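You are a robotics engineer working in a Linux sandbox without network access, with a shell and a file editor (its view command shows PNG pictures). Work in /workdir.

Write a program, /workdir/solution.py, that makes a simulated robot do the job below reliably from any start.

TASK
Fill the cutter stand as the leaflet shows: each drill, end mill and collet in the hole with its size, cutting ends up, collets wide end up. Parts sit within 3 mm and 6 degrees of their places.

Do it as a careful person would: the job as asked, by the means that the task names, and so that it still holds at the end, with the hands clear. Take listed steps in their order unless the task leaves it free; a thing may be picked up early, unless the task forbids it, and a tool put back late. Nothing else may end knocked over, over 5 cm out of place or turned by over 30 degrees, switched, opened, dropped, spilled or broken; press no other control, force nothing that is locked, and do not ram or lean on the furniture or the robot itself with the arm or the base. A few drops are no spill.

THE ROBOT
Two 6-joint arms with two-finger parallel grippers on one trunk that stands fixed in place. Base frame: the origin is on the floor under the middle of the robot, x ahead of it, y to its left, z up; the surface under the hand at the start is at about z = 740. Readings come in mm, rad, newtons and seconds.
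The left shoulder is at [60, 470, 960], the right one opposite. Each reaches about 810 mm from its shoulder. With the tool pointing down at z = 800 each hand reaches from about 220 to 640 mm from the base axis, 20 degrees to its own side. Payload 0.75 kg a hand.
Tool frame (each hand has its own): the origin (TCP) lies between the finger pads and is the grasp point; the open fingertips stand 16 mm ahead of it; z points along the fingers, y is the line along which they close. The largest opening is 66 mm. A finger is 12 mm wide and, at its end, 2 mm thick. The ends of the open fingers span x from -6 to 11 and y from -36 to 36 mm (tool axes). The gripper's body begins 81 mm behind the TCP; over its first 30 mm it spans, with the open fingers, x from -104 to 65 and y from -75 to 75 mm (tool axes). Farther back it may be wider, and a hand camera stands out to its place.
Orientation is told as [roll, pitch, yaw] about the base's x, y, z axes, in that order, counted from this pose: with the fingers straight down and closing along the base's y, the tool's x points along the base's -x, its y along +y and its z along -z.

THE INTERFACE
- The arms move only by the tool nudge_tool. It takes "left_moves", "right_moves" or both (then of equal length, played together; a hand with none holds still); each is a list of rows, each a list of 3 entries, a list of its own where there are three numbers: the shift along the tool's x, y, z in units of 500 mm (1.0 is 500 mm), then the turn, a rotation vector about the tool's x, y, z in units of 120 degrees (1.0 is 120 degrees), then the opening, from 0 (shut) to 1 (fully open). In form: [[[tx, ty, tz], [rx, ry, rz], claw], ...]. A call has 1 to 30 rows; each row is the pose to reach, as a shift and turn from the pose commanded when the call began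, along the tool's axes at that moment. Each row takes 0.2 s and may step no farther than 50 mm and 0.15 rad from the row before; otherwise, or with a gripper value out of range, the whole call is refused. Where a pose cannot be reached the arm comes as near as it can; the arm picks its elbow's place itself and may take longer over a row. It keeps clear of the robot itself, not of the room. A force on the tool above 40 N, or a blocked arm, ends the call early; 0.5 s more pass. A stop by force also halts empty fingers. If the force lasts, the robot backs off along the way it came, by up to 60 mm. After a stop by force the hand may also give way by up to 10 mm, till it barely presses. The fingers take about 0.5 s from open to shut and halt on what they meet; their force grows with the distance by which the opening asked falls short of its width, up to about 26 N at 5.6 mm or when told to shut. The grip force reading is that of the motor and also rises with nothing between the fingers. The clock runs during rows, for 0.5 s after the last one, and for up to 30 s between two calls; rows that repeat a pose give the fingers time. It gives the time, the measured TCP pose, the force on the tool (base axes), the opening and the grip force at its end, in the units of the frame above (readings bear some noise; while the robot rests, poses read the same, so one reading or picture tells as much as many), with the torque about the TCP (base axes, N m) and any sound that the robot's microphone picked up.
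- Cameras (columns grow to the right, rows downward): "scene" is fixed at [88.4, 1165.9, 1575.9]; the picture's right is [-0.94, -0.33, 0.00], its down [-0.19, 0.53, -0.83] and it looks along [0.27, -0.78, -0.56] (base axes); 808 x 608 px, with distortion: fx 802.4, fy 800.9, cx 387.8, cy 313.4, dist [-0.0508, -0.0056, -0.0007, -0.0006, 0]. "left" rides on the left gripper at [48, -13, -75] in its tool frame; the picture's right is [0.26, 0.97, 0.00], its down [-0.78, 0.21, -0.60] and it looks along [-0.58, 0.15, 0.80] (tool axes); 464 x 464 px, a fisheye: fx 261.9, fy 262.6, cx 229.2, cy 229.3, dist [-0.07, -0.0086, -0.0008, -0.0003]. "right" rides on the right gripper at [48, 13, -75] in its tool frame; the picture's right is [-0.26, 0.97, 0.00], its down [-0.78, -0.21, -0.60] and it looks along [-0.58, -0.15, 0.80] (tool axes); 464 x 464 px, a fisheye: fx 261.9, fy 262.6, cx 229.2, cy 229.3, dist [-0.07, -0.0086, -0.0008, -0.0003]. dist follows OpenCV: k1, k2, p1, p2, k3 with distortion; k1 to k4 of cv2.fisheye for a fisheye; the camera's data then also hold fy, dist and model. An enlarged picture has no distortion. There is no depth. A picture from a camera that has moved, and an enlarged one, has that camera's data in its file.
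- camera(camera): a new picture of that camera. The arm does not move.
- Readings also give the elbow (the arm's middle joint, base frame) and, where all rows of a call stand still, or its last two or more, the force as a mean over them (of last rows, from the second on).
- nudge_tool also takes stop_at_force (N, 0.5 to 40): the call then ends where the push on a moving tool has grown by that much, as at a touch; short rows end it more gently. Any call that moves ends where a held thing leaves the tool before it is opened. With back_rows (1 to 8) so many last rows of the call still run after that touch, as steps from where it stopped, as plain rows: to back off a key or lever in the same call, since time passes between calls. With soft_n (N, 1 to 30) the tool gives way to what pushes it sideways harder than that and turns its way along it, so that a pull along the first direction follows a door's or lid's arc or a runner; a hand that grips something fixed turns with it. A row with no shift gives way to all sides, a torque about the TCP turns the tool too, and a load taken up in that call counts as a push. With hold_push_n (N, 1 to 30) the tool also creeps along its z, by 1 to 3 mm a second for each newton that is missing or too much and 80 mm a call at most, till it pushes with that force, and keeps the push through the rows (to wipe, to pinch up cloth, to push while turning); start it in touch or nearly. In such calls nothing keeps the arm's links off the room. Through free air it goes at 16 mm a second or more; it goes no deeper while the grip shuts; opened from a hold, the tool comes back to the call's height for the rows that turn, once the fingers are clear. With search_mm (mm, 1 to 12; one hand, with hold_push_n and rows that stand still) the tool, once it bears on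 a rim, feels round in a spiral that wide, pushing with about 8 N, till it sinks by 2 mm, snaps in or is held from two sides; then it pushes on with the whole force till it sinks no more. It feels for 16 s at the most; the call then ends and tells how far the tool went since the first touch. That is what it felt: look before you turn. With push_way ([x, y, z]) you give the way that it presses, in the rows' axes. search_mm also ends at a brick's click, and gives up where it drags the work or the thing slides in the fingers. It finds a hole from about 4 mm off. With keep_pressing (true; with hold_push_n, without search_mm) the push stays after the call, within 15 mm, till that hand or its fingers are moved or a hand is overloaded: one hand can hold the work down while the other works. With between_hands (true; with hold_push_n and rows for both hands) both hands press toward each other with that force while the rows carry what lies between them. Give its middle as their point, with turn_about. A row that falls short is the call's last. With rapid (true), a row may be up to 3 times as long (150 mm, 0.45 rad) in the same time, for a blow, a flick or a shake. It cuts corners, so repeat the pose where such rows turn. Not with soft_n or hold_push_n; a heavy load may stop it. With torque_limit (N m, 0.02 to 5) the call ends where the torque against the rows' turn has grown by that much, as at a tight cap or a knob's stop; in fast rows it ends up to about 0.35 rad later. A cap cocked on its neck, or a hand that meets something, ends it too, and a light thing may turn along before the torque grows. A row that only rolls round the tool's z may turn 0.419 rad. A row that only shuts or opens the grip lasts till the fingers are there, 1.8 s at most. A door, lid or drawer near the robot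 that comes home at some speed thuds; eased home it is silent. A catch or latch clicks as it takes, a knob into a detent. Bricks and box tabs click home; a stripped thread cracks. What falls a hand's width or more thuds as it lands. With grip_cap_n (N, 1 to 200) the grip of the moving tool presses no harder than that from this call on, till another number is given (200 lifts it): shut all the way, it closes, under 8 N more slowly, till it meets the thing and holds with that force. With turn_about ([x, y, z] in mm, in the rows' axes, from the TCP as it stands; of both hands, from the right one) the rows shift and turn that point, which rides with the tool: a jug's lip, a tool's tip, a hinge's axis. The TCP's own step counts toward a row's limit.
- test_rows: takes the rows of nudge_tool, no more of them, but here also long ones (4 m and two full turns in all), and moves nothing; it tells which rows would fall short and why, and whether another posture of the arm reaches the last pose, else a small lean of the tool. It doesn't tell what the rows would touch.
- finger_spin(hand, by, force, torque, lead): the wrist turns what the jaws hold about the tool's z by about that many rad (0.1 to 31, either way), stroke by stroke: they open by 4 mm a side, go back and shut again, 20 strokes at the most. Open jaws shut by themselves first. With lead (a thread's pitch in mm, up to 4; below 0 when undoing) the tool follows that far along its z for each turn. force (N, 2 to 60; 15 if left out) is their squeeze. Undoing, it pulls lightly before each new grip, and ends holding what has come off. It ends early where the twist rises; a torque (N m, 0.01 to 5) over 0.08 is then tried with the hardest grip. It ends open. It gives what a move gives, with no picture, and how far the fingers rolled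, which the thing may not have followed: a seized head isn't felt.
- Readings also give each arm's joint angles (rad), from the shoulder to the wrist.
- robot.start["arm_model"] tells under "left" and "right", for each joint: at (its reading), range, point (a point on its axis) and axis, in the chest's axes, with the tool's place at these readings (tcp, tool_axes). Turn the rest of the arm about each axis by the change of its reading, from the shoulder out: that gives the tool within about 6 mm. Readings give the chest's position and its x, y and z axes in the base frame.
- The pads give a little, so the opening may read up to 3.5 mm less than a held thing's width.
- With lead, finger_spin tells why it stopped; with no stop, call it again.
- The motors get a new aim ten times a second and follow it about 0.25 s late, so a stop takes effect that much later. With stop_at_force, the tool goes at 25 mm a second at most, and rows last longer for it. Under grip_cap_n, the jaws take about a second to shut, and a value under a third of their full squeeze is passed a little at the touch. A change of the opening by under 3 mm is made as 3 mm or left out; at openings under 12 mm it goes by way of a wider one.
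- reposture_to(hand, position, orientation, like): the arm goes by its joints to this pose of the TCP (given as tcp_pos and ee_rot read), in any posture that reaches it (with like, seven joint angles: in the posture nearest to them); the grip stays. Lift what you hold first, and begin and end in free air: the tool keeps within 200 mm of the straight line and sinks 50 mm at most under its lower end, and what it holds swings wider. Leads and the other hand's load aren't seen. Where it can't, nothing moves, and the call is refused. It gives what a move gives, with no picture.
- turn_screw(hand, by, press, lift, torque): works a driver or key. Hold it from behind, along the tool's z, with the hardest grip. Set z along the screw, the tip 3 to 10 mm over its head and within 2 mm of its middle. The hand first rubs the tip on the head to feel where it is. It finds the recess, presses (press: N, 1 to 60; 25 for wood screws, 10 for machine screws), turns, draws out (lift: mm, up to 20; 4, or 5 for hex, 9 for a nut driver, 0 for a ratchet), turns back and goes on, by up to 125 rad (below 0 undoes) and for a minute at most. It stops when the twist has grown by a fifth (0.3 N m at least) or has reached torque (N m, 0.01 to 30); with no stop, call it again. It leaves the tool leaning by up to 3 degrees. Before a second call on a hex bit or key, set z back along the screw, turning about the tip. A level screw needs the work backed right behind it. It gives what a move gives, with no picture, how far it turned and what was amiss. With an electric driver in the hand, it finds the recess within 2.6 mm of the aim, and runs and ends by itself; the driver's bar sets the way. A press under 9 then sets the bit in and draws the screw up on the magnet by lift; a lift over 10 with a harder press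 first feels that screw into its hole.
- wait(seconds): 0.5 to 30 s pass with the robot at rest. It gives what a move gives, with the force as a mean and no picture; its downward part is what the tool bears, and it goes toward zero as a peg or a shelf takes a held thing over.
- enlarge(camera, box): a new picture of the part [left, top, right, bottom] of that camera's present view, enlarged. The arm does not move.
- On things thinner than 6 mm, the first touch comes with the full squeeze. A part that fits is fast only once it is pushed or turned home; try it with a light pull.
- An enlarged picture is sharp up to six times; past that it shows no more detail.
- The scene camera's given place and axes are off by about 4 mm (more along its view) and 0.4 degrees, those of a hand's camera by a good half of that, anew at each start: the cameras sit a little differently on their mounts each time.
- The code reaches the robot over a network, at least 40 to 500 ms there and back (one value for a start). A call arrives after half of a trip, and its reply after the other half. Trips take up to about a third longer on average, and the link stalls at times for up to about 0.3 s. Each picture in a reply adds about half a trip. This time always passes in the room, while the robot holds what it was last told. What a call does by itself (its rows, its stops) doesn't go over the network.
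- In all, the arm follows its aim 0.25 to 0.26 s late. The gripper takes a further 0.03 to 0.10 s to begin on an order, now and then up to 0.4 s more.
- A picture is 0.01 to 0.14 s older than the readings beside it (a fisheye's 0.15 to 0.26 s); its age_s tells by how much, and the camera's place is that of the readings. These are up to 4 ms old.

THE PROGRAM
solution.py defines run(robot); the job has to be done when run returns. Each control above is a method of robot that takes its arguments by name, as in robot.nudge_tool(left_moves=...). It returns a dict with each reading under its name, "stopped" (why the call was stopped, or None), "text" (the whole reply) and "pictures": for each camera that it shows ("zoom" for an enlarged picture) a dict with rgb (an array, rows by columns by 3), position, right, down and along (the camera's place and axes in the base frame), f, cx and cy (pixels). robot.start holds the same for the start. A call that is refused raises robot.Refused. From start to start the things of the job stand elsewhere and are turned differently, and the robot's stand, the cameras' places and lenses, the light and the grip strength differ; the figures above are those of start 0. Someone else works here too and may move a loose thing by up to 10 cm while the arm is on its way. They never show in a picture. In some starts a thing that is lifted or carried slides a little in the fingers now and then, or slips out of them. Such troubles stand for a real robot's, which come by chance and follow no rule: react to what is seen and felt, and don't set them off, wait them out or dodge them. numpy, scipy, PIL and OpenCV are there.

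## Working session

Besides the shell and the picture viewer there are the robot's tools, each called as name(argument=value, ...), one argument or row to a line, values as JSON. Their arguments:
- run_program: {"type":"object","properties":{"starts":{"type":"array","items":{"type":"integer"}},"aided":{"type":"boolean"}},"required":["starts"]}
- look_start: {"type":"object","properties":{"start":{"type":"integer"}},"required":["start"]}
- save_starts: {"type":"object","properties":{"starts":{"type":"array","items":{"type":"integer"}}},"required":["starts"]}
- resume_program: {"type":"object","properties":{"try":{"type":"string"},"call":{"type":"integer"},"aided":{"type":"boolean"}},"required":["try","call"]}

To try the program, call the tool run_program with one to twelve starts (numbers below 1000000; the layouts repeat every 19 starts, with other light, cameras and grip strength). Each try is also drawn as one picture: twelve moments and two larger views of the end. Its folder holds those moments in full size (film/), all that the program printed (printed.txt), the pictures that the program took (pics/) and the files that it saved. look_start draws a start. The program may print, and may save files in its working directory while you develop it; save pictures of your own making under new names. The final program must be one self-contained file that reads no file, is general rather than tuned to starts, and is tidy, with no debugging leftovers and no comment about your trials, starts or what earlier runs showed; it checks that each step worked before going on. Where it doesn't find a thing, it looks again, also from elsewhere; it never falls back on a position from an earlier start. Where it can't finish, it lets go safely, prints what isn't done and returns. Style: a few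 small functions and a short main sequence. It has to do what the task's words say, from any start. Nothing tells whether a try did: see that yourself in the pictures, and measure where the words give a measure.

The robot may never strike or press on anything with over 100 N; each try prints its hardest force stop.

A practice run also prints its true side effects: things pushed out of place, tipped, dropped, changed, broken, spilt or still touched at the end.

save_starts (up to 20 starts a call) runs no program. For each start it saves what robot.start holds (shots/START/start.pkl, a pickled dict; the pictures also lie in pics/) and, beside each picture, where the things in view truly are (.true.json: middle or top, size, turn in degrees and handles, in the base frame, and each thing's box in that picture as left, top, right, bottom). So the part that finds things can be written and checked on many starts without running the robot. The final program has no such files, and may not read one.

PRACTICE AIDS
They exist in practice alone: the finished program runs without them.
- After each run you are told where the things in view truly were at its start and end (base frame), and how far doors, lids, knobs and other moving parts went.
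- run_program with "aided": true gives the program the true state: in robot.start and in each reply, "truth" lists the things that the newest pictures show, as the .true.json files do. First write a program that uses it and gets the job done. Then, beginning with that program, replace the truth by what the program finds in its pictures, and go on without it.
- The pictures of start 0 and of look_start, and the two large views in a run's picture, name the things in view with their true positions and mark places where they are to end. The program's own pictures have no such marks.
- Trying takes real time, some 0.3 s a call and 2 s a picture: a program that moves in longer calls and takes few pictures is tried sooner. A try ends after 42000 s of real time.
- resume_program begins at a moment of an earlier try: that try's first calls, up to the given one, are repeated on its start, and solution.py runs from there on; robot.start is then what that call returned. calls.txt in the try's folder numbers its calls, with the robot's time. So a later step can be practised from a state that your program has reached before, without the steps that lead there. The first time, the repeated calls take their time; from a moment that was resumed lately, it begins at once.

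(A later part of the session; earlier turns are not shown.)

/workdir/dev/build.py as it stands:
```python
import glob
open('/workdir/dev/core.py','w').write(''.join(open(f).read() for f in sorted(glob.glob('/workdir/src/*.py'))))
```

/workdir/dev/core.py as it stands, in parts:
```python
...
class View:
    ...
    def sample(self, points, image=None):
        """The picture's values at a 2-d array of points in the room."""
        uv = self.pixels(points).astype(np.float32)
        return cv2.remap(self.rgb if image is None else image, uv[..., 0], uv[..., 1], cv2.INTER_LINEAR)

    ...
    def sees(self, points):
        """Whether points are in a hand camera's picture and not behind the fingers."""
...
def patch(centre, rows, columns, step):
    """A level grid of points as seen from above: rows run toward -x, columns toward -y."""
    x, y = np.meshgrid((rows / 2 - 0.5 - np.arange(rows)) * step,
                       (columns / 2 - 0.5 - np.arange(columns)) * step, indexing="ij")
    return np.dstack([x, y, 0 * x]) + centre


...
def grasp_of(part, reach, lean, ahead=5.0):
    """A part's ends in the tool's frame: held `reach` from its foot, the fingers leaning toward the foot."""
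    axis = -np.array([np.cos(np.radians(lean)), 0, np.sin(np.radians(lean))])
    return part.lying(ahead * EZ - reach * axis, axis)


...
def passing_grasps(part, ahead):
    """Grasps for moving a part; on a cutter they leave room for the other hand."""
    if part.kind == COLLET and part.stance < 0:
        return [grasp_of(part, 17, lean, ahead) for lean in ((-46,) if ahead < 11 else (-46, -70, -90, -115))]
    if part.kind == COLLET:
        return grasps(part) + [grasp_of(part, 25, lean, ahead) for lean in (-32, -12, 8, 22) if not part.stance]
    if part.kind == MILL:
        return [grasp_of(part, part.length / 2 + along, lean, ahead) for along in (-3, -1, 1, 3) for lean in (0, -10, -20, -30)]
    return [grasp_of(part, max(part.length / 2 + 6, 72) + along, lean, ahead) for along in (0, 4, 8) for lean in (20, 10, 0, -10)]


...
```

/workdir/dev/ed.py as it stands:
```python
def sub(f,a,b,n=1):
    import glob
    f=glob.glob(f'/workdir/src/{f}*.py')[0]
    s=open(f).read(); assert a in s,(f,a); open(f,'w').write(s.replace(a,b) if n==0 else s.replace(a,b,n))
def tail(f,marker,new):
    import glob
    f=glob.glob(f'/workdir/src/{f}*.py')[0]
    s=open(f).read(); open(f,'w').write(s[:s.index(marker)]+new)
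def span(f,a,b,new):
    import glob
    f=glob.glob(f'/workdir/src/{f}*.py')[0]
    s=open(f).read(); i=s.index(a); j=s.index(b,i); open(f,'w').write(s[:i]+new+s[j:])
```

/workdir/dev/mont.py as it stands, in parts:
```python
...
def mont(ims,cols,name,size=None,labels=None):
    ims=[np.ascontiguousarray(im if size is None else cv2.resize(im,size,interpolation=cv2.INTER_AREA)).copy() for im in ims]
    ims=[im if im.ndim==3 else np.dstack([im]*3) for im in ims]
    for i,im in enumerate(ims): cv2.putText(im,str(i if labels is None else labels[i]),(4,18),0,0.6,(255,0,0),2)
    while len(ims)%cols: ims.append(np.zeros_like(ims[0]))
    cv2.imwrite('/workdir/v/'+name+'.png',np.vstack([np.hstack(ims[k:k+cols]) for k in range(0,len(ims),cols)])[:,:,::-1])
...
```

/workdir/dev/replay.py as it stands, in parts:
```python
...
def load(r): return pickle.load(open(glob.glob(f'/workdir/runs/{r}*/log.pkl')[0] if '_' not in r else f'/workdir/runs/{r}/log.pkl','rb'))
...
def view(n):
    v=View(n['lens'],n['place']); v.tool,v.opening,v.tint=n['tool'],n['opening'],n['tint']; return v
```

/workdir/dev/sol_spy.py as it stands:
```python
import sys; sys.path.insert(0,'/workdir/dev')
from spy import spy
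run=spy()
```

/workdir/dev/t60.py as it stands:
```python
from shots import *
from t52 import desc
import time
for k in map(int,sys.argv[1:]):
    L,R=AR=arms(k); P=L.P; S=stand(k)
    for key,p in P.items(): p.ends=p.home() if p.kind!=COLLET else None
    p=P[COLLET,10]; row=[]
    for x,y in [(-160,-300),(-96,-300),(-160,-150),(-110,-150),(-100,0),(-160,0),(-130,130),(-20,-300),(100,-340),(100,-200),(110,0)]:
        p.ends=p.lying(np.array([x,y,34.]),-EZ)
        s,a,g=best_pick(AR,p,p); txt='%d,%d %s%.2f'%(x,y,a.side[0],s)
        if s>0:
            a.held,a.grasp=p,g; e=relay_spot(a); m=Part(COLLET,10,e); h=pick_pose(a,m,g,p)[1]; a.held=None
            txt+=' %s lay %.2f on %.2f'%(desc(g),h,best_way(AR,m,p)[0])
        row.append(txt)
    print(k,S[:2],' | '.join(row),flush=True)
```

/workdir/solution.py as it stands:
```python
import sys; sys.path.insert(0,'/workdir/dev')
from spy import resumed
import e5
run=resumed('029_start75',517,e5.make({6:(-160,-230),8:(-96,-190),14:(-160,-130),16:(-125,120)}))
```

```bash
cd /workdir && cat > dev/t66.py <<'E'
from replay import *
ims=[];lab=[]
for r,calls in (('029_start68',None),):
    L=load(r)
    for n in L['notes']:
        if n['tag']=='view' and n['lens'].get('model')=='fisheye' and n['ctx'] and n['ctx'][0]=='look_at' and len(ims)<6:
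            v=view(n); g=patch([0,0,0],600,1100,1.0); im=(v.sample(g)*v.sees(g)[...,None]).astype(np.uint8).copy()
            cv2.rectangle(im,(550-407,300-130),(550+405,300+190),(255,0,255),1); ims.append(im); lab.append(str(n['call']))
mont(ims,2,'a',(880,480),lab)
E
python3 dev/t66.py
```

```text
(no output)
```

View /workdir/v/a.png

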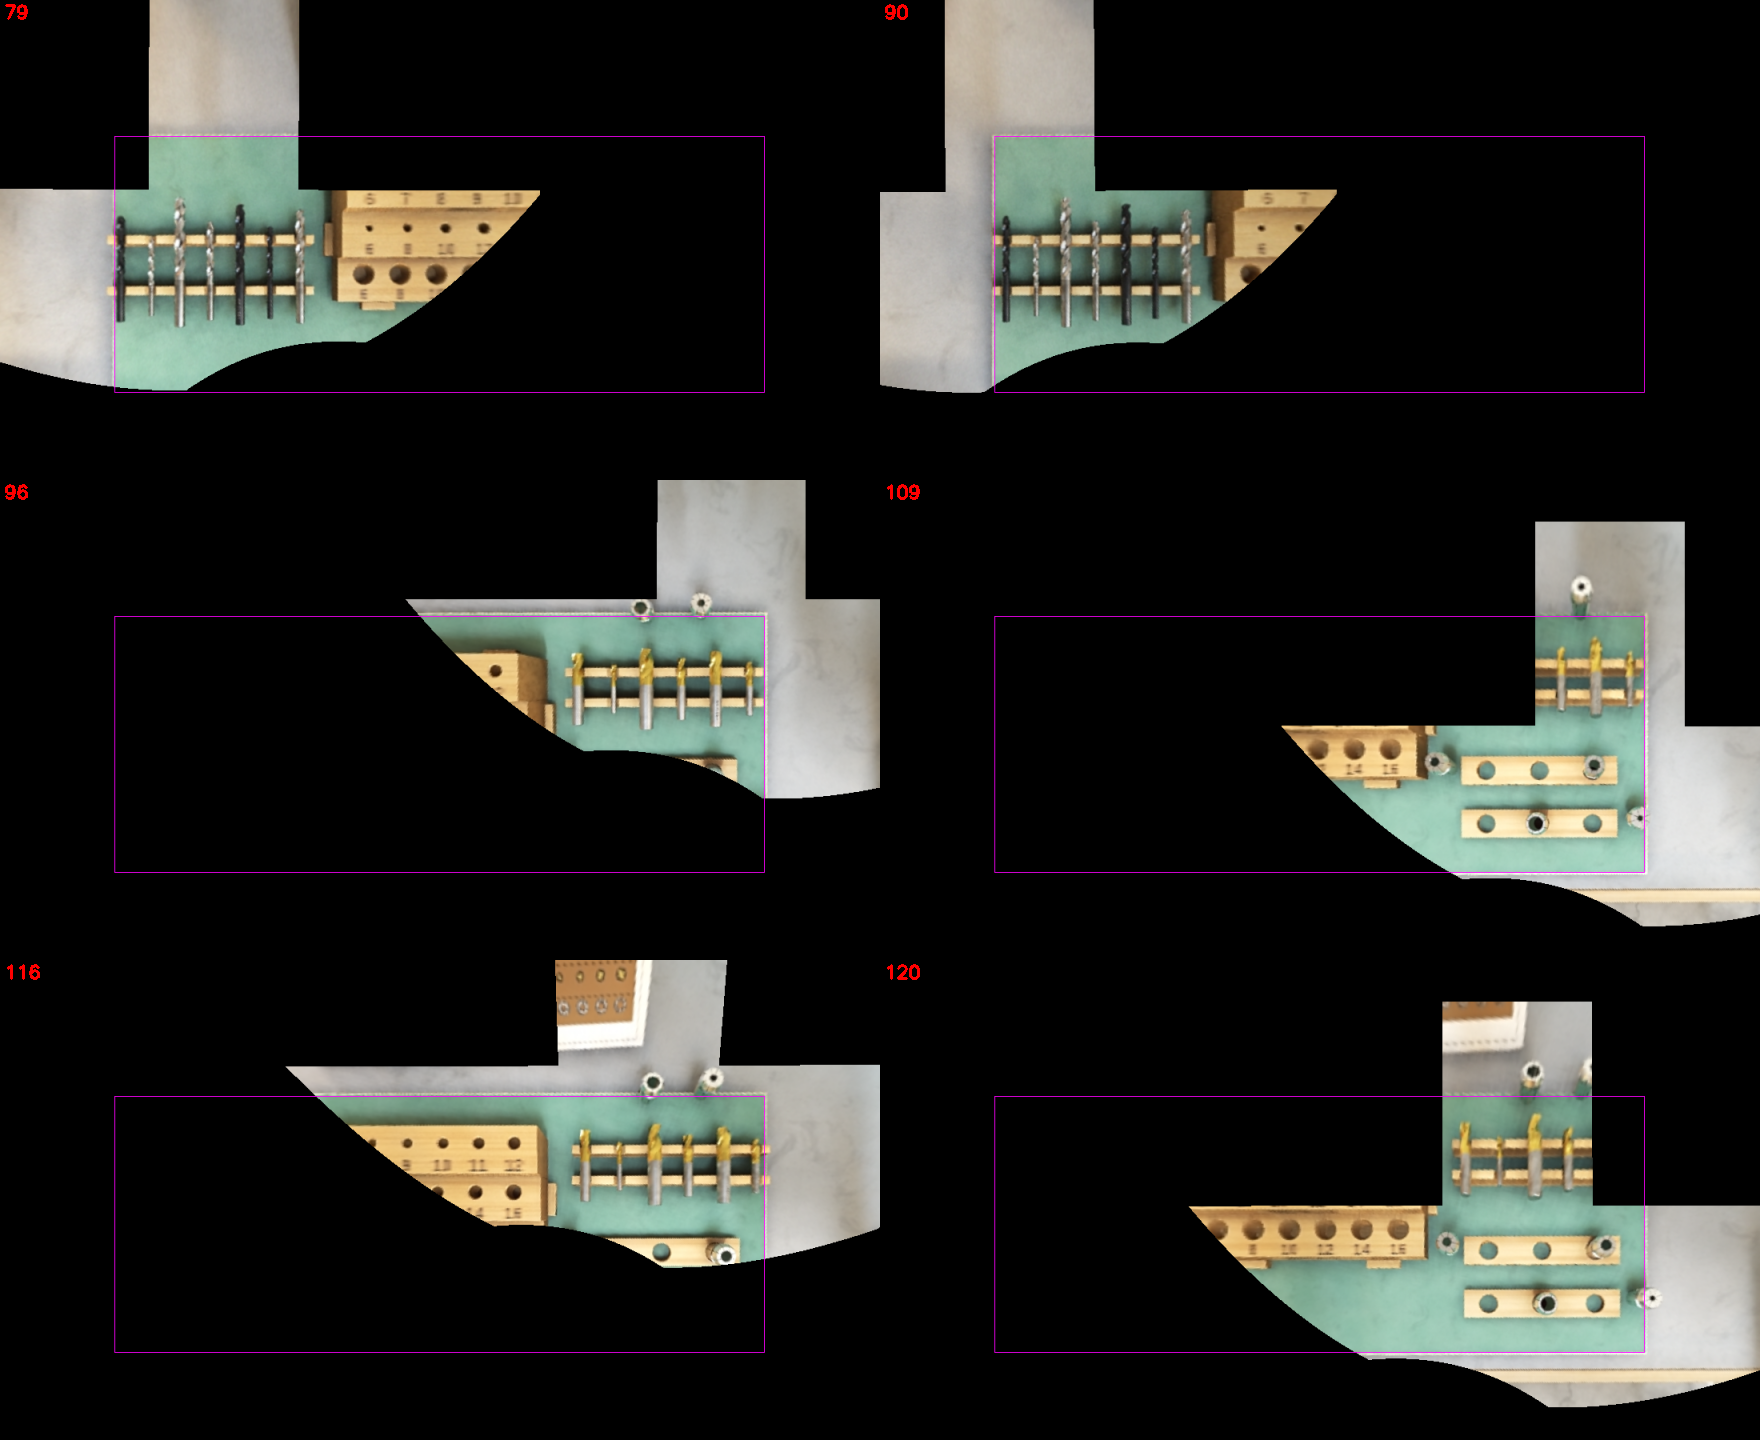

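```bash
cd /workdir && cat > dev/e_.py <<'E'
from ed import *
sub('50','grasp_of(part, 17, lean, ahead)','grasp_of(part, 18.5, lean, ahead)')
E
python3 dev/e_.py && python3 dev/build.py && python3 dev/t60.py 1 2 | cut -c1-420 && cp dev/sol_spy.py solution.py
```

```text
1 [459.  30.] -160,-300 r0.60 18/-46/8 lay 0.69 on 1.06 | -96,-300 r0.14 18/-46/11 lay 0.75 on 1.06 | -160,-150 r1.06 18/-46/8 lay 0.69 on 1.06 | -110,-150 r1.01 18/-46/8 lay 0.69 on 1.06 | -100,0 l0.14 18/-90/11 lay 1.10 on -4.29 | -160,0 l1.04 18/-46/8 lay 0.69 on 1.05 | -130,130 l1.03 18/-46/8 lay 0.69 on 1.05 | -20,-300 r1.04 18/-46/8 lay 0.69 on 1.06 | 100,-340 r1.03 18/-46/8 lay 0.69 on 1.06 | 100,-200 r0.83 18
2 [409. 180.] -160,-300 r0.60 18/-46/8 lay 0.08 on 1.06 | -96,-300 l0.14 18/-70/11 lay 1.10 on -3.45 | -160,-150 r1.05 18/-46/8 lay 0.08 on 1.06 | -110,-150 r0.89 18/-46/8 lay 0.08 on 1.06 | -100,0 l0.14 18/-46/11 lay 0.80 on 1.06 | -160,0 l1.04 18/-46/8 lay 0.74 on 1.06 | -130,130 l1.03 18/-46/8 lay 0.74 on 1.06 | -20,-300 r0.86 18/-46/8 lay 0.08 on 1.06 | 100,-340 r1.04 18/-46/8 lay 0.08 on 1.06 | 100,-200 r0.82 18
```

run_program(
  starts=[100,109,110,111,112,113,116,117,121,122,125,126],
  aided=true,
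)

```text
start 100: the program ran to its end; ended at 1539 s after 682 calls; force stops 0; side effects: none; picture: runs/032_start100/film.png
truly, at the start (base frame, mm): six millimetre collet middle [380.0, -260.0, 771.0], turned -90.0 degrees; eight millimetre collet middle [445.0, -195.0, 771.0], turned -90.0 degrees; ten millimetre collet middle [380.0, -130.0, 771.0], turned -90.0 degrees; twelve millimetre collet middle [467.0, -310.0, 771.0], turned 6.0 degrees; fourteen millimetre collet middle [415.0, -84.0, 771.0], turned 167.0 degrees; sixteen millimetre collet middle [380.0, -195.0, 771.0], turned -90.0 degrees; six millimetre end mill middle [548.0, -143.0, 770.0], turned -90.0 degrees; eight millimetre end mill middle [548.0, -303.0, 772.0], turned -90.0 degrees; ten millimetre end mill middle [548.0, -223.0, 773.0], turned -90.0 degrees; twelve millimetre end mill middle [548.0, -103.0, 774.0], turned -90.0 degrees; fourteen millimetre end mill middle [548.0, -263.0, 776.0], turned -90.0 degrees; sixteen millimetre end mill middle [548.0, -183.0, 777.0], turned -90.0 degrees; six millimetre jobber drill middle [464.0, 433.0, 770.0], turned -90.0 degrees; seven millimetre jobber drill middle [469.0, 293.0, 771.0], turned -90.0 degrees; eight millimetre jobber drill middle [472.0, 363.0, 772.0], turned -90.0 degrees; nine millimetre jobber drill middle [474.0, 468.0, 772.0], turned -90.0 degrees
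truly, at the end (base frame, mm): six millimetre collet middle [467.0, 185.0, 779.0], turned -59.0 degrees; eight millimetre collet middle [467.0, 143.0, 779.0], turned -70.0 degrees; ten millimetre collet middle [467.0, 102.0, 779.0], turned -34.0 degrees; twelve millimetre collet middle [467.0, 59.0, 779.0], turned 36.0 degrees; fourteen millimetre collet middle [467.0, 17.0, 779.0], turned -153.0 degrees; sixteen millimetre collet middle [467.0, -25.0, 779.0], turned -70.0 degrees; six millimetre end mill middle [517.0, 185.0, 798.0], turned 3.0 degrees; eight millimetre end mill middle [517.0, 143.0, 801.0], turned 3.0 degrees; ten millimetre end mill middle [517.0, 101.0, 806.0], turned 7.0 degrees; twelve millimetre end mill middle [517.0, 59.0, 811.0], turned 54.0 degrees; fourteen millimetre end mill middle [517.0, 17.0, 813.0], turned 105.0 degrees; sixteen millimetre end mill middle [517.0, -25.0, 816.0], turned -49.0 degrees; six millimetre jobber drill middle [567.0, 191.0, 820.0], turned -90.0 degrees; seven millimetre jobber drill middle [567.0, 154.0, 828.0], turned -93.0 degrees; eight millimetre jobber drill middle [567.0, 117.0, 832.0], turned -95.0 degrees; nine millimetre jobber drill middle [567.0, 80.0, 836.0], turned -93.0 degrees
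All parts stand in their holes.

start 109: the program ran to its end; ended at 1739 s after 714 calls; force stops 0; side effects: none; picture: runs/032_start109/film.png
truly, at the start (base frame, mm): six millimetre collet middle [430.0, -210.0, 771.0], turned -90.0 degrees; eight millimetre collet middle [495.0, -145.0, 771.0], turned -90.0 degrees; ten millimetre collet middle [437.0, 6.0, 771.0], turned -150.0 degrees; twelve millimetre collet middle [432.0, -258.0, 771.0], turned -54.0 degrees; fourteen millimetre collet middle [495.0, -80.0, 771.0], turned -90.0 degrees; sixteen millimetre collet middle [430.0, -145.0, 771.0], turned -90.0 degrees; six millimetre end mill middle [598.0, -93.0, 770.0], turned -90.0 degrees; eight millimetre end mill middle [598.0, -253.0, 772.0], turned -90.0 degrees; ten millimetre end mill middle [598.0, -173.0, 773.0], turned -90.0 degrees; twelve millimetre end mill middle [598.0, -53.0, 774.0], turned -90.0 degrees; fourteen millimetre end mill middle [598.0, -213.0, 776.0], turned -90.0 degrees; sixteen millimetre end mill middle [598.0, -133.0, 777.0], turned -90.0 degrees; six millimetre jobber drill middle [514.0, 483.0, 770.0], turned -90.0 degrees; seven millimetre jobber drill middle [519.0, 343.0, 771.0], turned -90.0 degrees; eight millimetre jobber drill middle [522.0, 413.0, 772.0], turned -90.0 degrees; nine millimetre jobber drill middle [524.0, 518.0, 772.0], turned -90.0 degrees
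truly, at the end (base frame, mm): six millimetre collet middle [518.0, 236.0, 779.0], turned 123.0 degrees; eight millimetre collet middle [518.0, 193.0, 779.0], turned -70.0 degrees; ten millimetre collet middle [518.0, 151.0, 779.0], turned -130.0 degrees; twelve millimetre collet middle [517.0, 109.0, 779.0], turned -30.0 degrees; fourteen millimetre collet middle [518.0, 67.0, 779.0], turned -29.0 degrees; sixteen millimetre collet middle [518.0, 25.0, 779.0], turned -80.0 degrees; six millimetre end mill middle [568.0, 235.0, 798.0], turned 2.0 degrees; eight millimetre end mill middle [568.0, 193.0, 801.0], turned -1.0 degrees; ten millimetre end mill middle [568.0, 151.0, 806.0], turned -19.0 degrees; twelve millimetre end mill middle [567.0, 109.0, 811.0], turned -34.0 degrees; fourteen millimetre end mill middle [567.0, 67.0, 813.0], turned -13.0 degrees; sixteen millimetre end mill middle [567.0, 25.0, 816.0], turned -116.0 degrees; six millimetre jobber drill middle [618.0, 241.0, 820.0], turned -86.0 degrees; seven millimetre jobber drill middle [618.0, 204.0, 828.0], turned -91.0 degrees; eight millimetre jobber drill middle [618.0, 167.0, 832.0], turned -92.0 degrees; nine millimetre jobber drill middle [618.0, 130.0, 836.0], turned -93.0 degrees
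Trouble: the right arm stopped: stopped in row 7 (right hand): the held thing left the tool; the commanded pose is now the measured one
All parts stand in their holes.

start 110: the program ran to its end; ended at 1595 s after 686 calls; force stops 0; side effects: none; picture: runs/032_start110/film.png
truly, at the start (base frame, mm): six millimetre collet middle [300.0, -251.0, 771.0], turned 35.0 degrees; eight millimetre collet middle [362.0, -261.0, 771.0], turned 17.0 degrees; ten millimetre collet middle [432.0, -144.0, 771.0], turned -44.0 degrees; twelve millimetre collet middle [403.0, -311.0, 771.0], turned -173.0 degrees; fourteen millimetre collet middle [356.0, -4.0, 771.0], turned -17.0 degrees; sixteen millimetre collet middle [302.0, -189.0, 771.0], turned -23.0 degrees; six millimetre end mill middle [498.0, -143.0, 770.0], turned -90.0 degrees; eight millimetre end mill middle [498.0, -303.0, 772.0], turned -90.0 degrees; ten millimetre end mill middle [498.0, -223.0, 773.0], turned -90.0 degrees; twelve millimetre end mill middle [498.0, -103.0, 774.0], turned -90.0 degrees; fourteen millimetre end mill middle [498.0, -263.0, 776.0], turned -90.0 degrees; sixteen millimetre end mill middle [498.0, -183.0, 777.0], turned -90.0 degrees; six millimetre jobber drill middle [414.0, 433.0, 770.0], turned -90.0 degrees; seven millimetre jobber drill middle [419.0, 293.0, 771.0], turned -90.0 degrees; eight millimetre jobber drill middle [422.0, 363.0, 772.0], turned -90.0 degrees; nine millimetre jobber drill middle [424.0, 468.0, 772.0], turned -90.0 degrees
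truly, at the end (base frame, mm): six millimetre collet middle [417.0, 185.0, 779.0], turned 97.0 degrees; eight millimetre collet middle [417.0, 143.0, 779.0], turned 87.0 degrees; ten millimetre collet middle [417.0, 101.0, 779.0], turned -29.0 degrees; twelve millimetre collet middle [417.0, 59.0, 779.0], turned -134.0 degrees; fourteen millimetre collet middle [417.0, 17.0, 779.0], turned 13.0 degrees; sixteen millimetre collet middle [417.0, -25.0, 779.0], turned -13.0 degrees; six millimetre end mill middle [467.0, 185.0, 798.0], turned -5.0 degrees; eight millimetre end mill middle [467.0, 143.0, 801.0], turned -5.0 degrees; ten millimetre end mill middle [467.0, 101.0, 806.0], turned 5.0 degrees; twelve millimetre end mill middle [467.0, 59.0, 811.0], turned -42.0 degrees; fourteen millimetre end mill middle [467.0, 17.0, 813.0], turned -131.0 degrees; sixteen millimetre end mill middle [467.0, -25.0, 816.0], turned 92.0 degrees; six millimetre jobber drill middle [517.0, 191.0, 820.0], turned -90.0 degrees; seven millimetre jobber drill middle [517.0, 154.0, 828.0], turned -96.0 degrees; eight millimetre jobber drill middle [517.0, 117.0, 832.0], turned -102.0 degrees; nine millimetre jobber drill middle [517.0, 80.0, 836.0], turned -90.0 degrees
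All parts stand in their holes.

start 111: the program ran to its end; ended at 1899 s after 769 calls; force stops 0; side effects: none; picture: runs/032_start111/film.png
truly, at the start (base frame, mm): six millimetre collet middle [417.0, -273.0, 771.0], turned 106.0 degrees; eight millimetre collet middle [459.0, -360.0, 771.0], turned -69.0 degrees; ten millimetre collet middle [380.0, -180.0, 771.0], turned -90.0 degrees; twelve millimetre collet middle [361.0, -136.0, 771.0], turned -76.0 degrees; fourteen millimetre collet middle [385.0, -42.0, 771.0], turned -133.0 degrees; sixteen millimetre collet middle [473.0, -281.0, 771.0], turned -176.0 degrees; six millimetre end mill middle [548.0, -193.0, 770.0], turned -90.0 degrees; eight millimetre end mill middle [548.0, -353.0, 772.0], turned -90.0 degrees; ten millimetre end mill middle [548.0, -273.0, 773.0], turned -90.0 degrees; twelve millimetre end mill middle [548.0, -153.0, 774.0], turned -90.0 degrees; fourteen millimetre end mill middle [548.0, -313.0, 776.0], turned -90.0 degrees; sixteen millimetre end mill middle [548.0, -233.0, 777.0], turned -90.0 degrees; six millimetre jobber drill middle [464.0, 383.0, 770.0], turned -90.0 degrees; seven millimetre jobber drill middle [469.0, 243.0, 771.0], turned -90.0 degrees; eight millimetre jobber drill middle [472.0, 313.0, 772.0], turned -90.0 degrees; nine millimetre jobber drill middle [474.0, 418.0, 772.0], turned -90.0 degrees
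truly, at the end (base frame, mm): six millimetre collet middle [467.0, 135.0, 779.0], turned -174.0 degrees; eight millimetre collet middle [467.0, 93.0, 779.0], turned 31.0 degrees; ten millimetre collet middle [467.0, 51.0, 779.0], turned -30.0 degrees; twelve millimetre collet middle [467.0, 9.0, 779.0], turned -26.0 degrees; fourteen millimetre collet middle [467.0, -33.0, 779.0], turned -123.0 degrees; sixteen millimetre collet middle [467.0, -75.0, 779.0], turned -136.0 degrees; six millimetre end mill middle [517.0, 135.0, 798.0], turned 163.0 degrees; eight millimetre end mill middle [517.0, 93.0, 801.0], turned -11.0 degrees; ten millimetre end mill middle [517.0, 51.0, 806.0], turned -8.0 degrees; twelve millimetre end mill middle [517.0, 9.0, 811.0], turned 106.0 degrees; fourteen millimetre end mill middle [517.0, -33.0, 813.0], turned 117.0 degrees; sixteen millimetre end mill middle [517.0, -75.0, 816.0], turned -38.0 degrees; six millimetre jobber drill middle [567.0, 141.0, 820.0], turned -91.0 degrees; seven millimetre jobber drill middle [567.0, 104.0, 828.0], turned -97.0 degrees; eight millimetre jobber drill middle [567.0, 67.0, 832.0], turned -92.0 degrees; nine millimetre jobber drill middle [567.0, 30.0, 836.0], turned -105.0 degrees
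All parts stand in their holes.

start 112: the program ran to its end; ended at 1382 s after 636 calls; force stops 0; side effects: none; picture: runs/032_start112/film.png
truly, at the start (base frame, mm): six millimetre collet middle [330.0, -360.0, 771.0], turned -90.0 degrees; eight millimetre collet middle [377.0, -404.0, 771.0], turned -103.0 degrees; ten millimetre collet middle [348.0, -159.0, 771.0], turned 85.0 degrees; twelve millimetre collet middle [300.0, -300.0, 771.0], turned 136.0 degrees; fourteen millimetre collet middle [585.0, -262.0, 771.0], turned 45.0 degrees; sixteen millimetre collet middle [302.0, -221.0, 771.0], turned -108.0 degrees; six millimetre end mill middle [498.0, -243.0, 770.0], turned -90.0 degrees; eight millimetre end mill middle [498.0, -403.0, 772.0], turned -90.0 degrees; ten millimetre end mill middle [498.0, -323.0, 773.0], turned -90.0 degrees; twelve millimetre end mill middle [498.0, -203.0, 774.0], turned -90.0 degrees; fourteen millimetre end mill middle [498.0, -363.0, 776.0], turned -90.0 degrees; sixteen millimetre end mill middle [498.0, -283.0, 777.0], turned -90.0 degrees; six millimetre jobber drill middle [414.0, 333.0, 770.0], turned -90.0 degrees; seven millimetre jobber drill middle [419.0, 193.0, 771.0], turned -90.0 degrees; eight millimetre jobber drill middle [422.0, 263.0, 772.0], turned -90.0 degrees; nine millimetre jobber drill middle [424.0, 368.0, 772.0], turned -90.0 degrees
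truly, at the end (base frame, mm): six millimetre collet middle [417.0, 84.0, 779.0], turned -20.0 degrees; eight millimetre collet middle [417.0, 43.0, 779.0], turned -53.0 degrees; ten millimetre collet middle [417.0, 0.0, 779.0], turned 95.0 degrees; twelve millimetre collet middle [417.0, -42.0, 779.0], turned 175.0 degrees; fourteen millimetre collet middle [417.0, -84.0, 779.0], turned 75.0 degrees; sixteen millimetre collet middle [417.0, -125.0, 779.0], turned -98.0 degrees; six millimetre end mill middle [467.0, 85.0, 798.0], turned 14.0 degrees; eight millimetre end mill middle [467.0, 43.0, 801.0], turned 161.0 degrees; ten millimetre end mill middle [467.0, 1.0, 806.0], turned -6.0 degrees; twelve millimetre end mill middle [467.0, -41.0, 811.0], turned -53.0 degrees; fourteen millimetre end mill middle [467.0, -83.0, 813.0], turned -110.0 degrees; sixteen millimetre end mill middle [467.0, -125.0, 816.0], turned -108.0 degrees; six millimetre jobber drill middle [517.0, 91.0, 820.0], turned -92.0 degrees; seven millimetre jobber drill middle [517.0, 54.0, 828.0], turned -103.0 degrees; eight millimetre jobber drill middle [517.0, 17.0, 832.0], turned -111.0 degrees; nine millimetre jobber drill middle [517.0, -20.0, 836.0], turned -112.0 degrees
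Trouble: there is no room to take the 6 mm end mill
All parts stand in their holes.

start 113: the program ran to its end; ended at 1670 s after 700 calls; force stops 0; side effects: none; picture: runs/032_start113/film.png
truly, at the start (base frame, mm): six millimetre collet middle [380.0, -260.0, 771.0], turned -90.0 degrees; eight millimetre collet middle [637.0, -228.0, 771.0], turned 142.0 degrees; ten millimetre collet middle [390.0, 10.0, 771.0], turned -165.0 degrees; twelve millimetre collet middle [473.0, -257.0, 771.0], turned -176.0 degrees; fourteen millimetre collet middle [472.0, -129.0, 771.0], turned -80.0 degrees; sixteen millimetre collet middle [380.0, -195.0, 771.0], turned -90.0 degrees; six millimetre end mill middle [548.0, -143.0, 770.0], turned -90.0 degrees; eight millimetre end mill middle [548.0, -303.0, 772.0], turned -90.0 degrees; ten millimetre end mill middle [548.0, -223.0, 773.0], turned -90.0 degrees; twelve millimetre end mill middle [548.0, -103.0, 774.0], turned -90.0 degrees; fourteen millimetre end mill middle [548.0, -263.0, 776.0], turned -90.0 degrees; sixteen millimetre end mill middle [548.0, -183.0, 777.0], turned -90.0 degrees; six millimetre jobber drill middle [465.0, 433.0, 770.0], turned -90.0 degrees; seven millimetre jobber drill middle [469.0, 293.0, 771.0], turned -90.0 degrees; eight millimetre jobber drill middle [472.0, 363.0, 772.0], turned -90.0 degrees; nine millimetre jobber drill middle [474.0, 468.0, 772.0], turned -90.0 degrees
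truly, at the end (base frame, mm): six millimetre collet middle [467.0, 185.0, 779.0], turned -144.0 degrees; eight millimetre collet middle [467.0, 143.0, 779.0], turned -128.0 degrees; ten millimetre collet middle [467.0, 101.0, 779.0], turned -155.0 degrees; twelve millimetre collet middle [467.0, 59.0, 779.0], turned -167.0 degrees; fourteen millimetre collet middle [467.0, 17.0, 779.0], turned -60.0 degrees; sixteen millimetre collet middle [467.0, -25.0, 779.0], turned -69.0 degrees; six millimetre end mill middle [517.0, 185.0, 798.0], turned 7.0 degrees; eight millimetre end mill middle [517.0, 143.0, 801.0], turned -3.0 degrees; ten millimetre end mill middle [517.0, 101.0, 806.0], turned 103.0 degrees; twelve millimetre end mill middle [517.0, 59.0, 811.0], turned -25.0 degrees; fourteen millimetre end mill middle [517.0, 17.0, 813.0], turned 70.0 degrees; sixteen millimetre end mill middle [517.0, -25.0, 816.0], turned 70.0 degrees; six millimetre jobber drill middle [567.0, 191.0, 820.0], turned -91.0 degrees; seven millimetre jobber drill middle [567.0, 154.0, 828.0], turned -97.0 degrees; eight millimetre jobber drill middle [567.0, 117.0, 832.0], turned -94.0 degrees; nine millimetre jobber drill middle [567.0, 80.0, 836.0], turned -90.0 degrees
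Trouble: the left arm stopped: stopped in row 11 (left hand): the held thing left the tool; the commanded pose is now the measured one
All parts stand in their holes.

start 116: the program ran to its end; ended at 1574 s after 657 calls; force stops 0; side effects: none; picture: runs/032_start116/film.png
truly, at the start (base frame, mm): six millimetre collet middle [313.0, -195.0, 771.0], turned 144.0 degrees; eight millimetre collet middle [345.0, -95.0, 771.0], turned -90.0 degrees; ten millimetre collet middle [287.0, 138.0, 771.0], turned -128.0 degrees; twelve millimetre collet middle [542.0, -202.0, 771.0], turned 84.0 degrees; fourteen millimetre collet middle [345.0, -30.0, 771.0], turned -90.0 degrees; sixteen millimetre collet middle [280.0, -95.0, 771.0], turned -90.0 degrees; six millimetre end mill middle [448.0, -43.0, 770.0], turned -90.0 degrees; eight millimetre end mill middle [448.0, -203.0, 772.0], turned -90.0 degrees; ten millimetre end mill middle [448.0, -123.0, 773.0], turned -90.0 degrees; twelve millimetre end mill middle [448.0, -3.0, 774.0], turned -90.0 degrees; fourteen millimetre end mill middle [448.0, -163.0, 776.0], turned -90.0 degrees; sixteen millimetre end mill middle [448.0, -83.0, 777.0], turned -90.0 degrees; six millimetre jobber drill middle [364.0, 533.0, 770.0], turned -90.0 degrees; seven millimetre jobber drill middle [369.0, 393.0, 771.0], turned -90.0 degrees; eight millimetre jobber drill middle [372.0, 463.0, 772.0], turned -90.0 degrees; nine millimetre jobber drill middle [374.0, 568.0, 772.0], turned -90.0 degrees
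truly, at the end (base frame, mm): six millimetre collet middle [367.0, 285.0, 779.0], turned -162.0 degrees; eight millimetre collet middle [367.0, 243.0, 779.0], turned -55.0 degrees; ten millimetre collet middle [367.0, 201.0, 779.0], turned 172.0 degrees; twelve millimetre collet middle [367.0, 159.0, 779.0], turned -154.0 degrees; fourteen millimetre collet middle [367.0, 117.0, 779.0], turned -60.0 degrees; sixteen millimetre collet middle [367.0, 75.0, 779.0], turned 26.0 degrees; six millimetre end mill middle [417.0, 285.0, 798.0], turned -3.0 degrees; eight millimetre end mill middle [417.0, 243.0, 801.0], turned 164.0 degrees; ten millimetre end mill middle [417.0, 201.0, 806.0], turned 176.0 degrees; twelve millimetre end mill middle [417.0, 159.0, 811.0], turned 126.0 degrees; fourteen millimetre end mill middle [417.0, 117.0, 813.0], turned -84.0 degrees; sixteen millimetre end mill middle [417.0, 75.0, 816.0], turned 18.0 degrees; six millimetre jobber drill middle [467.0, 291.0, 820.0], turned -90.0 degrees; seven millimetre jobber drill middle [467.0, 254.0, 828.0], turned -95.0 degrees; eight millimetre jobber drill middle [467.0, 217.0, 832.0], turned -90.0 degrees; nine millimetre jobber drill middle [467.0, 180.0, 836.0], turned -86.0 degrees
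All parts stand in their holes.

start 117: the program ran to its end; ended at 1814 s after 708 calls; force stops 0; side effects: none; picture: runs/032_start117/film.png
truly, at the start (base frame, mm): six millimetre collet middle [330.0, -310.0, 771.0], turned -90.0 degrees; eight millimetre collet middle [568.0, -355.0, 771.0], turned -28.0 degrees; ten millimetre collet middle [346.0, -42.0, 771.0], turned 65.0 degrees; twelve millimetre collet middle [594.0, -276.0, 771.0], turned 62.0 degrees; fourteen millimetre collet middle [359.0, -205.0, 771.0], turned 134.0 degrees; sixteen millimetre collet middle [399.0, -352.0, 771.0], turned -59.0 degrees; six millimetre end mill middle [498.0, -193.0, 770.0], turned -90.0 degrees; eight millimetre end mill middle [498.0, -353.0, 772.0], turned -90.0 degrees; ten millimetre end mill middle [498.0, -273.0, 773.0], turned -90.0 degrees; twelve millimetre end mill middle [498.0, -153.0, 774.0], turned -90.0 degrees; fourteen millimetre end mill middle [498.0, -313.0, 776.0], turned -90.0 degrees; sixteen millimetre end mill middle [498.0, -233.0, 777.0], turned -90.0 degrees; six millimetre jobber drill middle [414.0, 383.0, 770.0], turned -90.0 degrees; seven millimetre jobber drill middle [419.0, 243.0, 771.0], turned -90.0 degrees; eight millimetre jobber drill middle [422.0, 313.0, 772.0], turned -90.0 degrees; nine millimetre jobber drill middle [424.0, 418.0, 772.0], turned -90.0 degrees
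truly, at the end (base frame, mm): six millimetre collet middle [418.0, 135.0, 779.0], turned -16.0 degrees; eight millimetre collet middle [417.0, 93.0, 779.0], turned 28.0 degrees; ten millimetre collet middle [417.0, 51.0, 779.0], turned 89.0 degrees; twelve millimetre collet middle [417.0, 9.0, 779.0], turned 106.0 degrees; fourteen millimetre collet middle [417.0, -33.0, 779.0], turned 154.0 degrees; sixteen millimetre collet middle [417.0, -75.0, 779.0], turned -20.0 degrees; six millimetre end mill middle [468.0, 135.0, 798.0], turned 160.0 degrees; eight millimetre end mill middle [467.0, 93.0, 801.0], turned 165.0 degrees; ten millimetre end mill middle [467.0, 51.0, 806.0], turned -6.0 degrees; twelve millimetre end mill middle [467.0, 9.0, 811.0], turned 93.0 degrees; fourteen millimetre end mill middle [467.0, -33.0, 813.0], turned -95.0 degrees; sixteen millimetre end mill middle [467.0, -75.0, 816.0], turned 149.0 degrees; six millimetre jobber drill middle [517.0, 141.0, 820.0], turned -88.0 degrees; seven millimetre jobber drill middle [517.0, 104.0, 828.0], turned -97.0 degrees; eight millimetre jobber drill middle [517.0, 67.0, 832.0], turned -100.0 degrees; nine millimetre jobber drill middle [517.0, 30.0, 836.0], turned -95.0 degrees
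All parts stand in their holes.

start 121: the program ran to its end; ended at 1567 s after 698 calls; force stops 0; side effects: none; picture: runs/032_start121/film.png
truly, at the start (base frame, mm): six millimetre collet middle [420.0, -353.0, 771.0], turned -171.0 degrees; eight millimetre collet middle [445.0, -245.0, 771.0], turned -90.0 degrees; ten millimetre collet middle [474.0, -192.0, 771.0], turned -127.0 degrees; twelve millimetre collet middle [445.0, -310.0, 771.0], turned -90.0 degrees; fourteen millimetre collet middle [384.0, -89.0, 771.0], turned -21.0 degrees; sixteen millimetre collet middle [371.0, -356.0, 771.0], turned -165.0 degrees; six millimetre end mill middle [548.0, -193.0, 770.0], turned -90.0 degrees; eight millimetre end mill middle [548.0, -353.0, 772.0], turned -90.0 degrees; ten millimetre end mill middle [548.0, -273.0, 773.0], turned -90.0 degrees; twelve millimetre end mill middle [548.0, -153.0, 774.0], turned -90.0 degrees; fourteen millimetre end mill middle [548.0, -313.0, 776.0], turned -90.0 degrees; sixteen millimetre end mill middle [548.0, -233.0, 777.0], turned -90.0 degrees; six millimetre jobber drill middle [464.0, 383.0, 770.0], turned -90.0 degrees; seven millimetre jobber drill middle [469.0, 243.0, 771.0], turned -90.0 degrees; eight millimetre jobber drill middle [472.0, 313.0, 772.0], turned -90.0 degrees; nine millimetre jobber drill middle [474.0, 418.0, 772.0], turned -90.0 degrees
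truly, at the end (base frame, mm): six millimetre collet middle [467.0, 135.0, 779.0], turned 79.0 degrees; eight millimetre collet middle [467.0, 93.0, 779.0], turned -70.0 degrees; ten millimetre collet middle [467.0, 51.0, 779.0], turned -116.0 degrees; twelve millimetre collet middle [467.0, 9.0, 779.0], turned -50.0 degrees; fourteen millimetre collet middle [467.0, -32.0, 779.0], turned -11.0 degrees; sixteen millimetre collet middle [467.0, -75.0, 779.0], turned -125.0 degrees; six millimetre end mill middle [517.0, 135.0, 798.0], turned 7.0 degrees; eight millimetre end mill middle [517.0, 93.0, 801.0], turned -6.0 degrees; ten millimetre end mill middle [517.0, 51.0, 806.0], turned -13.0 degrees; twelve millimetre end mill middle [517.0, 9.0, 811.0], turned -39.0 degrees; fourteen millimetre end mill middle [517.0, -33.0, 813.0], turned -32.0 degrees; sixteen millimetre end mill middle [517.0, -75.0, 816.0], turned 8.0 degrees; six millimetre jobber drill middle [567.0, 141.0, 820.0], turned -93.0 degrees; seven millimetre jobber drill middle [567.0, 104.0, 828.0], turned -99.0 degrees; eight millimetre jobber drill middle [567.0, 67.0, 832.0], turned -100.0 degrees; nine millimetre jobber drill middle [567.0, 30.0, 836.0], turned -100.0 degrees
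Trouble: the left arm stopped: stopped in row 9 (left hand): the held thing left the tool; the commanded pose is now the measured one
Trouble: the left arm stopped: stopped in row 9 (left hand): the held thing left the tool; the commanded pose is now the measured one
All parts stand in their holes.

start 122: the program ran to its end; ended at 1557 s after 734 calls; force stops 0; side effects: none; picture: runs/032_start122/film.png
truly, at the start (base frame, mm): six millimetre collet middle [567.0, -324.0, 771.0], turned -64.0 degrees; eight millimetre collet middle [358.0, -334.0, 771.0], turned 31.0 degrees; ten millimetre collet middle [332.0, -180.0, 771.0], turned -173.0 degrees; twelve millimetre collet middle [572.0, -398.0, 771.0], turned -39.0 degrees; fourteen millimetre collet middle [570.0, -137.0, 771.0], turned -168.0 degrees; sixteen millimetre collet middle [302.0, -297.0, 771.0], turned -78.0 degrees; six millimetre end mill middle [498.0, -243.0, 770.0], turned -90.0 degrees; eight millimetre end mill middle [498.0, -403.0, 772.0], turned -90.0 degrees; ten millimetre end mill middle [498.0, -323.0, 773.0], turned -90.0 degrees; twelve millimetre end mill middle [498.0, -203.0, 774.0], turned -90.0 degrees; fourteen millimetre end mill middle [498.0, -363.0, 776.0], turned -90.0 degrees; sixteen millimetre end mill middle [498.0, -283.0, 777.0], turned -90.0 degrees; six millimetre jobber drill middle [414.0, 333.0, 770.0], turned -90.0 degrees; seven millimetre jobber drill middle [419.0, 193.0, 771.0], turned -90.0 degrees; eight millimetre jobber drill middle [422.0, 263.0, 772.0], turned -90.0 degrees; nine millimetre jobber drill middle [424.0, 368.0, 772.0], turned -90.0 degrees
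truly, at the end (base frame, mm): six millimetre collet middle [417.0, 85.0, 779.0], turned -33.0 degrees; eight millimetre collet middle [417.0, 43.0, 779.0], turned 81.0 degrees; ten millimetre collet middle [417.0, 1.0, 779.0], turned -162.0 degrees; twelve millimetre collet middle [417.0, -41.0, 779.0], turned 11.0 degrees; fourteen millimetre collet middle [416.0, -83.0, 779.0], turned -168.0 degrees; sixteen millimetre collet middle [417.0, -125.0, 779.0], turned -39.0 degrees; six millimetre end mill middle [467.0, 85.0, 798.0], turned -11.0 degrees; eight millimetre end mill middle [467.0, 43.0, 801.0], turned -12.0 degrees; ten millimetre end mill middle [467.0, 1.0, 806.0], turned -16.0 degrees; twelve millimetre end mill middle [467.0, -41.0, 811.0], turned 121.0 degrees; fourteen millimetre end mill middle [467.0, -83.0, 813.0], turned -105.0 degrees; sixteen millimetre end mill middle [467.0, -125.0, 816.0], turned -49.0 degrees; six millimetre jobber drill middle [517.0, 91.0, 820.0], turned -91.0 degrees; seven millimetre jobber drill middle [517.0, 54.0, 828.0], turned -104.0 degrees; eight millimetre jobber drill middle [517.0, 17.0, 832.0], turned -109.0 degrees; nine millimetre jobber drill middle [517.0, -20.0, 836.0], turned -106.0 degrees
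Trouble: the 12 mm drill cannot be stood up as it is held
Trouble: the 12 mm drill cannot be stood up as it is held
Trouble: there is no room to take the 6 mm end mill
All parts stand in their holes.

start 125: the program ran to its end; ended at 1556 s after 674 calls; force stops 0; side effects: none; picture: runs/032_start125/film.png
truly, at the start (base frame, mm): six millimetre collet middle [336.0, -311.0, 771.0], turned 88.0 degrees; eight millimetre collet middle [593.0, -246.0, 771.0], turned 177.0 degrees; ten millimetre collet middle [399.0, -83.0, 771.0], turned -76.0 degrees; twelve millimetre collet middle [395.0, -260.0, 771.0], turned -90.0 degrees; fourteen millimetre collet middle [588.0, -179.0, 771.0], turned 108.0 degrees; sixteen millimetre collet middle [330.0, -195.0, 771.0], turned -90.0 degrees; six millimetre end mill middle [498.0, -143.0, 770.0], turned -90.0 degrees; eight millimetre end mill middle [498.0, -303.0, 772.0], turned -90.0 degrees; ten millimetre end mill middle [498.0, -223.0, 773.0], turned -90.0 degrees; twelve millimetre end mill middle [498.0, -103.0, 774.0], turned -90.0 degrees; fourteen millimetre end mill middle [498.0, -263.0, 776.0], turned -90.0 degrees; sixteen millimetre end mill middle [498.0, -183.0, 777.0], turned -90.0 degrees; six millimetre jobber drill middle [414.0, 433.0, 770.0], turned -90.0 degrees; seven millimetre jobber drill middle [419.0, 293.0, 771.0], turned -90.0 degrees; eight millimetre jobber drill middle [422.0, 363.0, 772.0], turned -90.0 degrees; nine millimetre jobber drill middle [424.0, 468.0, 772.0], turned -90.0 degrees
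truly, at the end (base frame, mm): six millimetre collet middle [418.0, 185.0, 779.0], turned 168.0 degrees; eight millimetre collet middle [418.0, 143.0, 779.0], turned -158.0 degrees; ten millimetre collet middle [417.0, 101.0, 779.0], turned -26.0 degrees; twelve millimetre collet middle [417.0, 59.0, 779.0], turned -55.0 degrees; fourteen millimetre collet middle [417.0, 17.0, 779.0], turned 128.0 degrees; sixteen millimetre collet middle [417.0, -25.0, 779.0], turned -80.0 degrees; six millimetre end mill middle [467.0, 185.0, 798.0], turned -8.0 degrees; eight millimetre end mill middle [468.0, 143.0, 801.0], turned 6.0 degrees; ten millimetre end mill middle [467.0, 101.0, 806.0], turned 119.0 degrees; twelve millimetre end mill middle [467.0, 59.0, 811.0], turned 79.0 degrees; fourteen millimetre end mill middle [467.0, 17.0, 813.0], turned -116.0 degrees; sixteen millimetre end mill middle [467.0, -25.0, 816.0], turned 113.0 degrees; six millimetre jobber drill middle [518.0, 191.0, 820.0], turned -91.0 degrees; seven millimetre jobber drill middle [518.0, 154.0, 828.0], turned -95.0 degrees; eight millimetre jobber drill middle [517.0, 117.0, 832.0], turned -100.0 degrees; nine millimetre jobber drill middle [517.0, 80.0, 836.0], turned -90.0 degrees
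All parts stand in their holes.

start 126: the program ran to its end; ended at 1672 s after 715 calls; force stops 0; side effects: none; picture: runs/032_start126/film.png
truly, at the start (base frame, mm): six millimetre collet middle [303.0, -243.0, 771.0], turned -80.0 degrees; eight millimetre collet middle [395.0, -145.0, 771.0], turned -90.0 degrees; ten millimetre collet middle [575.0, -117.0, 771.0], turned -143.0 degrees; twelve millimetre collet middle [395.0, -210.0, 771.0], turned -90.0 degrees; fourteen millimetre collet middle [321.0, 96.0, 771.0], turned 148.0 degrees; sixteen millimetre collet middle [330.0, -145.0, 771.0], turned -90.0 degrees; six millimetre end mill middle [498.0, -93.0, 770.0], turned -90.0 degrees; eight millimetre end mill middle [498.0, -253.0, 772.0], turned -90.0 degrees; ten millimetre end mill middle [498.0, -173.0, 773.0], turned -90.0 degrees; twelve millimetre end mill middle [498.0, -53.0, 774.0], turned -90.0 degrees; fourteen millimetre end mill middle [498.0, -213.0, 776.0], turned -90.0 degrees; sixteen millimetre end mill middle [498.0, -133.0, 777.0], turned -90.0 degrees; six millimetre jobber drill middle [414.0, 483.0, 770.0], turned -90.0 degrees; seven millimetre jobber drill middle [419.0, 343.0, 771.0], turned -90.0 degrees; eight millimetre jobber drill middle [422.0, 413.0, 772.0], turned -90.0 degrees; nine millimetre jobber drill middle [424.0, 518.0, 772.0], turned -90.0 degrees
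truly, at the end (base frame, mm): six millimetre collet middle [417.0, 235.0, 779.0], turned -48.0 degrees; eight millimetre collet middle [417.0, 193.0, 779.0], turned -1.0 degrees; ten millimetre collet middle [417.0, 151.0, 779.0], turned -99.0 degrees; twelve millimetre collet middle [417.0, 109.0, 779.0], turned -60.0 degrees; fourteen millimetre collet middle [417.0, 67.0, 779.0], turned 168.0 degrees; sixteen millimetre collet middle [417.0, 25.0, 779.0], turned -31.0 degrees; six millimetre end mill middle [467.0, 235.0, 798.0], turned 0.0 degrees; eight millimetre end mill middle [467.0, 193.0, 801.0], turned 0.0 degrees; ten millimetre end mill middle [467.0, 151.0, 806.0], turned -11.0 degrees; twelve millimetre end mill middle [467.0, 109.0, 811.0], turned -39.0 degrees; fourteen millimetre end mill middle [467.0, 67.0, 813.0], turned -26.0 degrees; sixteen millimetre end mill middle [467.0, 25.0, 816.0], turned 135.0 degrees; six millimetre jobber drill middle [517.0, 241.0, 820.0], turned -93.0 degrees; seven millimetre jobber drill middle [517.0, 204.0, 828.0], turned -96.0 degrees; eight millimetre jobber drill middle [517.0, 167.0, 832.0], turned -101.0 degrees; nine millimetre jobber drill middle [517.0, 130.0, 836.0], turned -91.0 degrees
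Trouble: the right arm stopped: stopped in row 8 (right hand): the held thing left the tool; the commanded pose is now the measured one
All parts stand in their holes.
```

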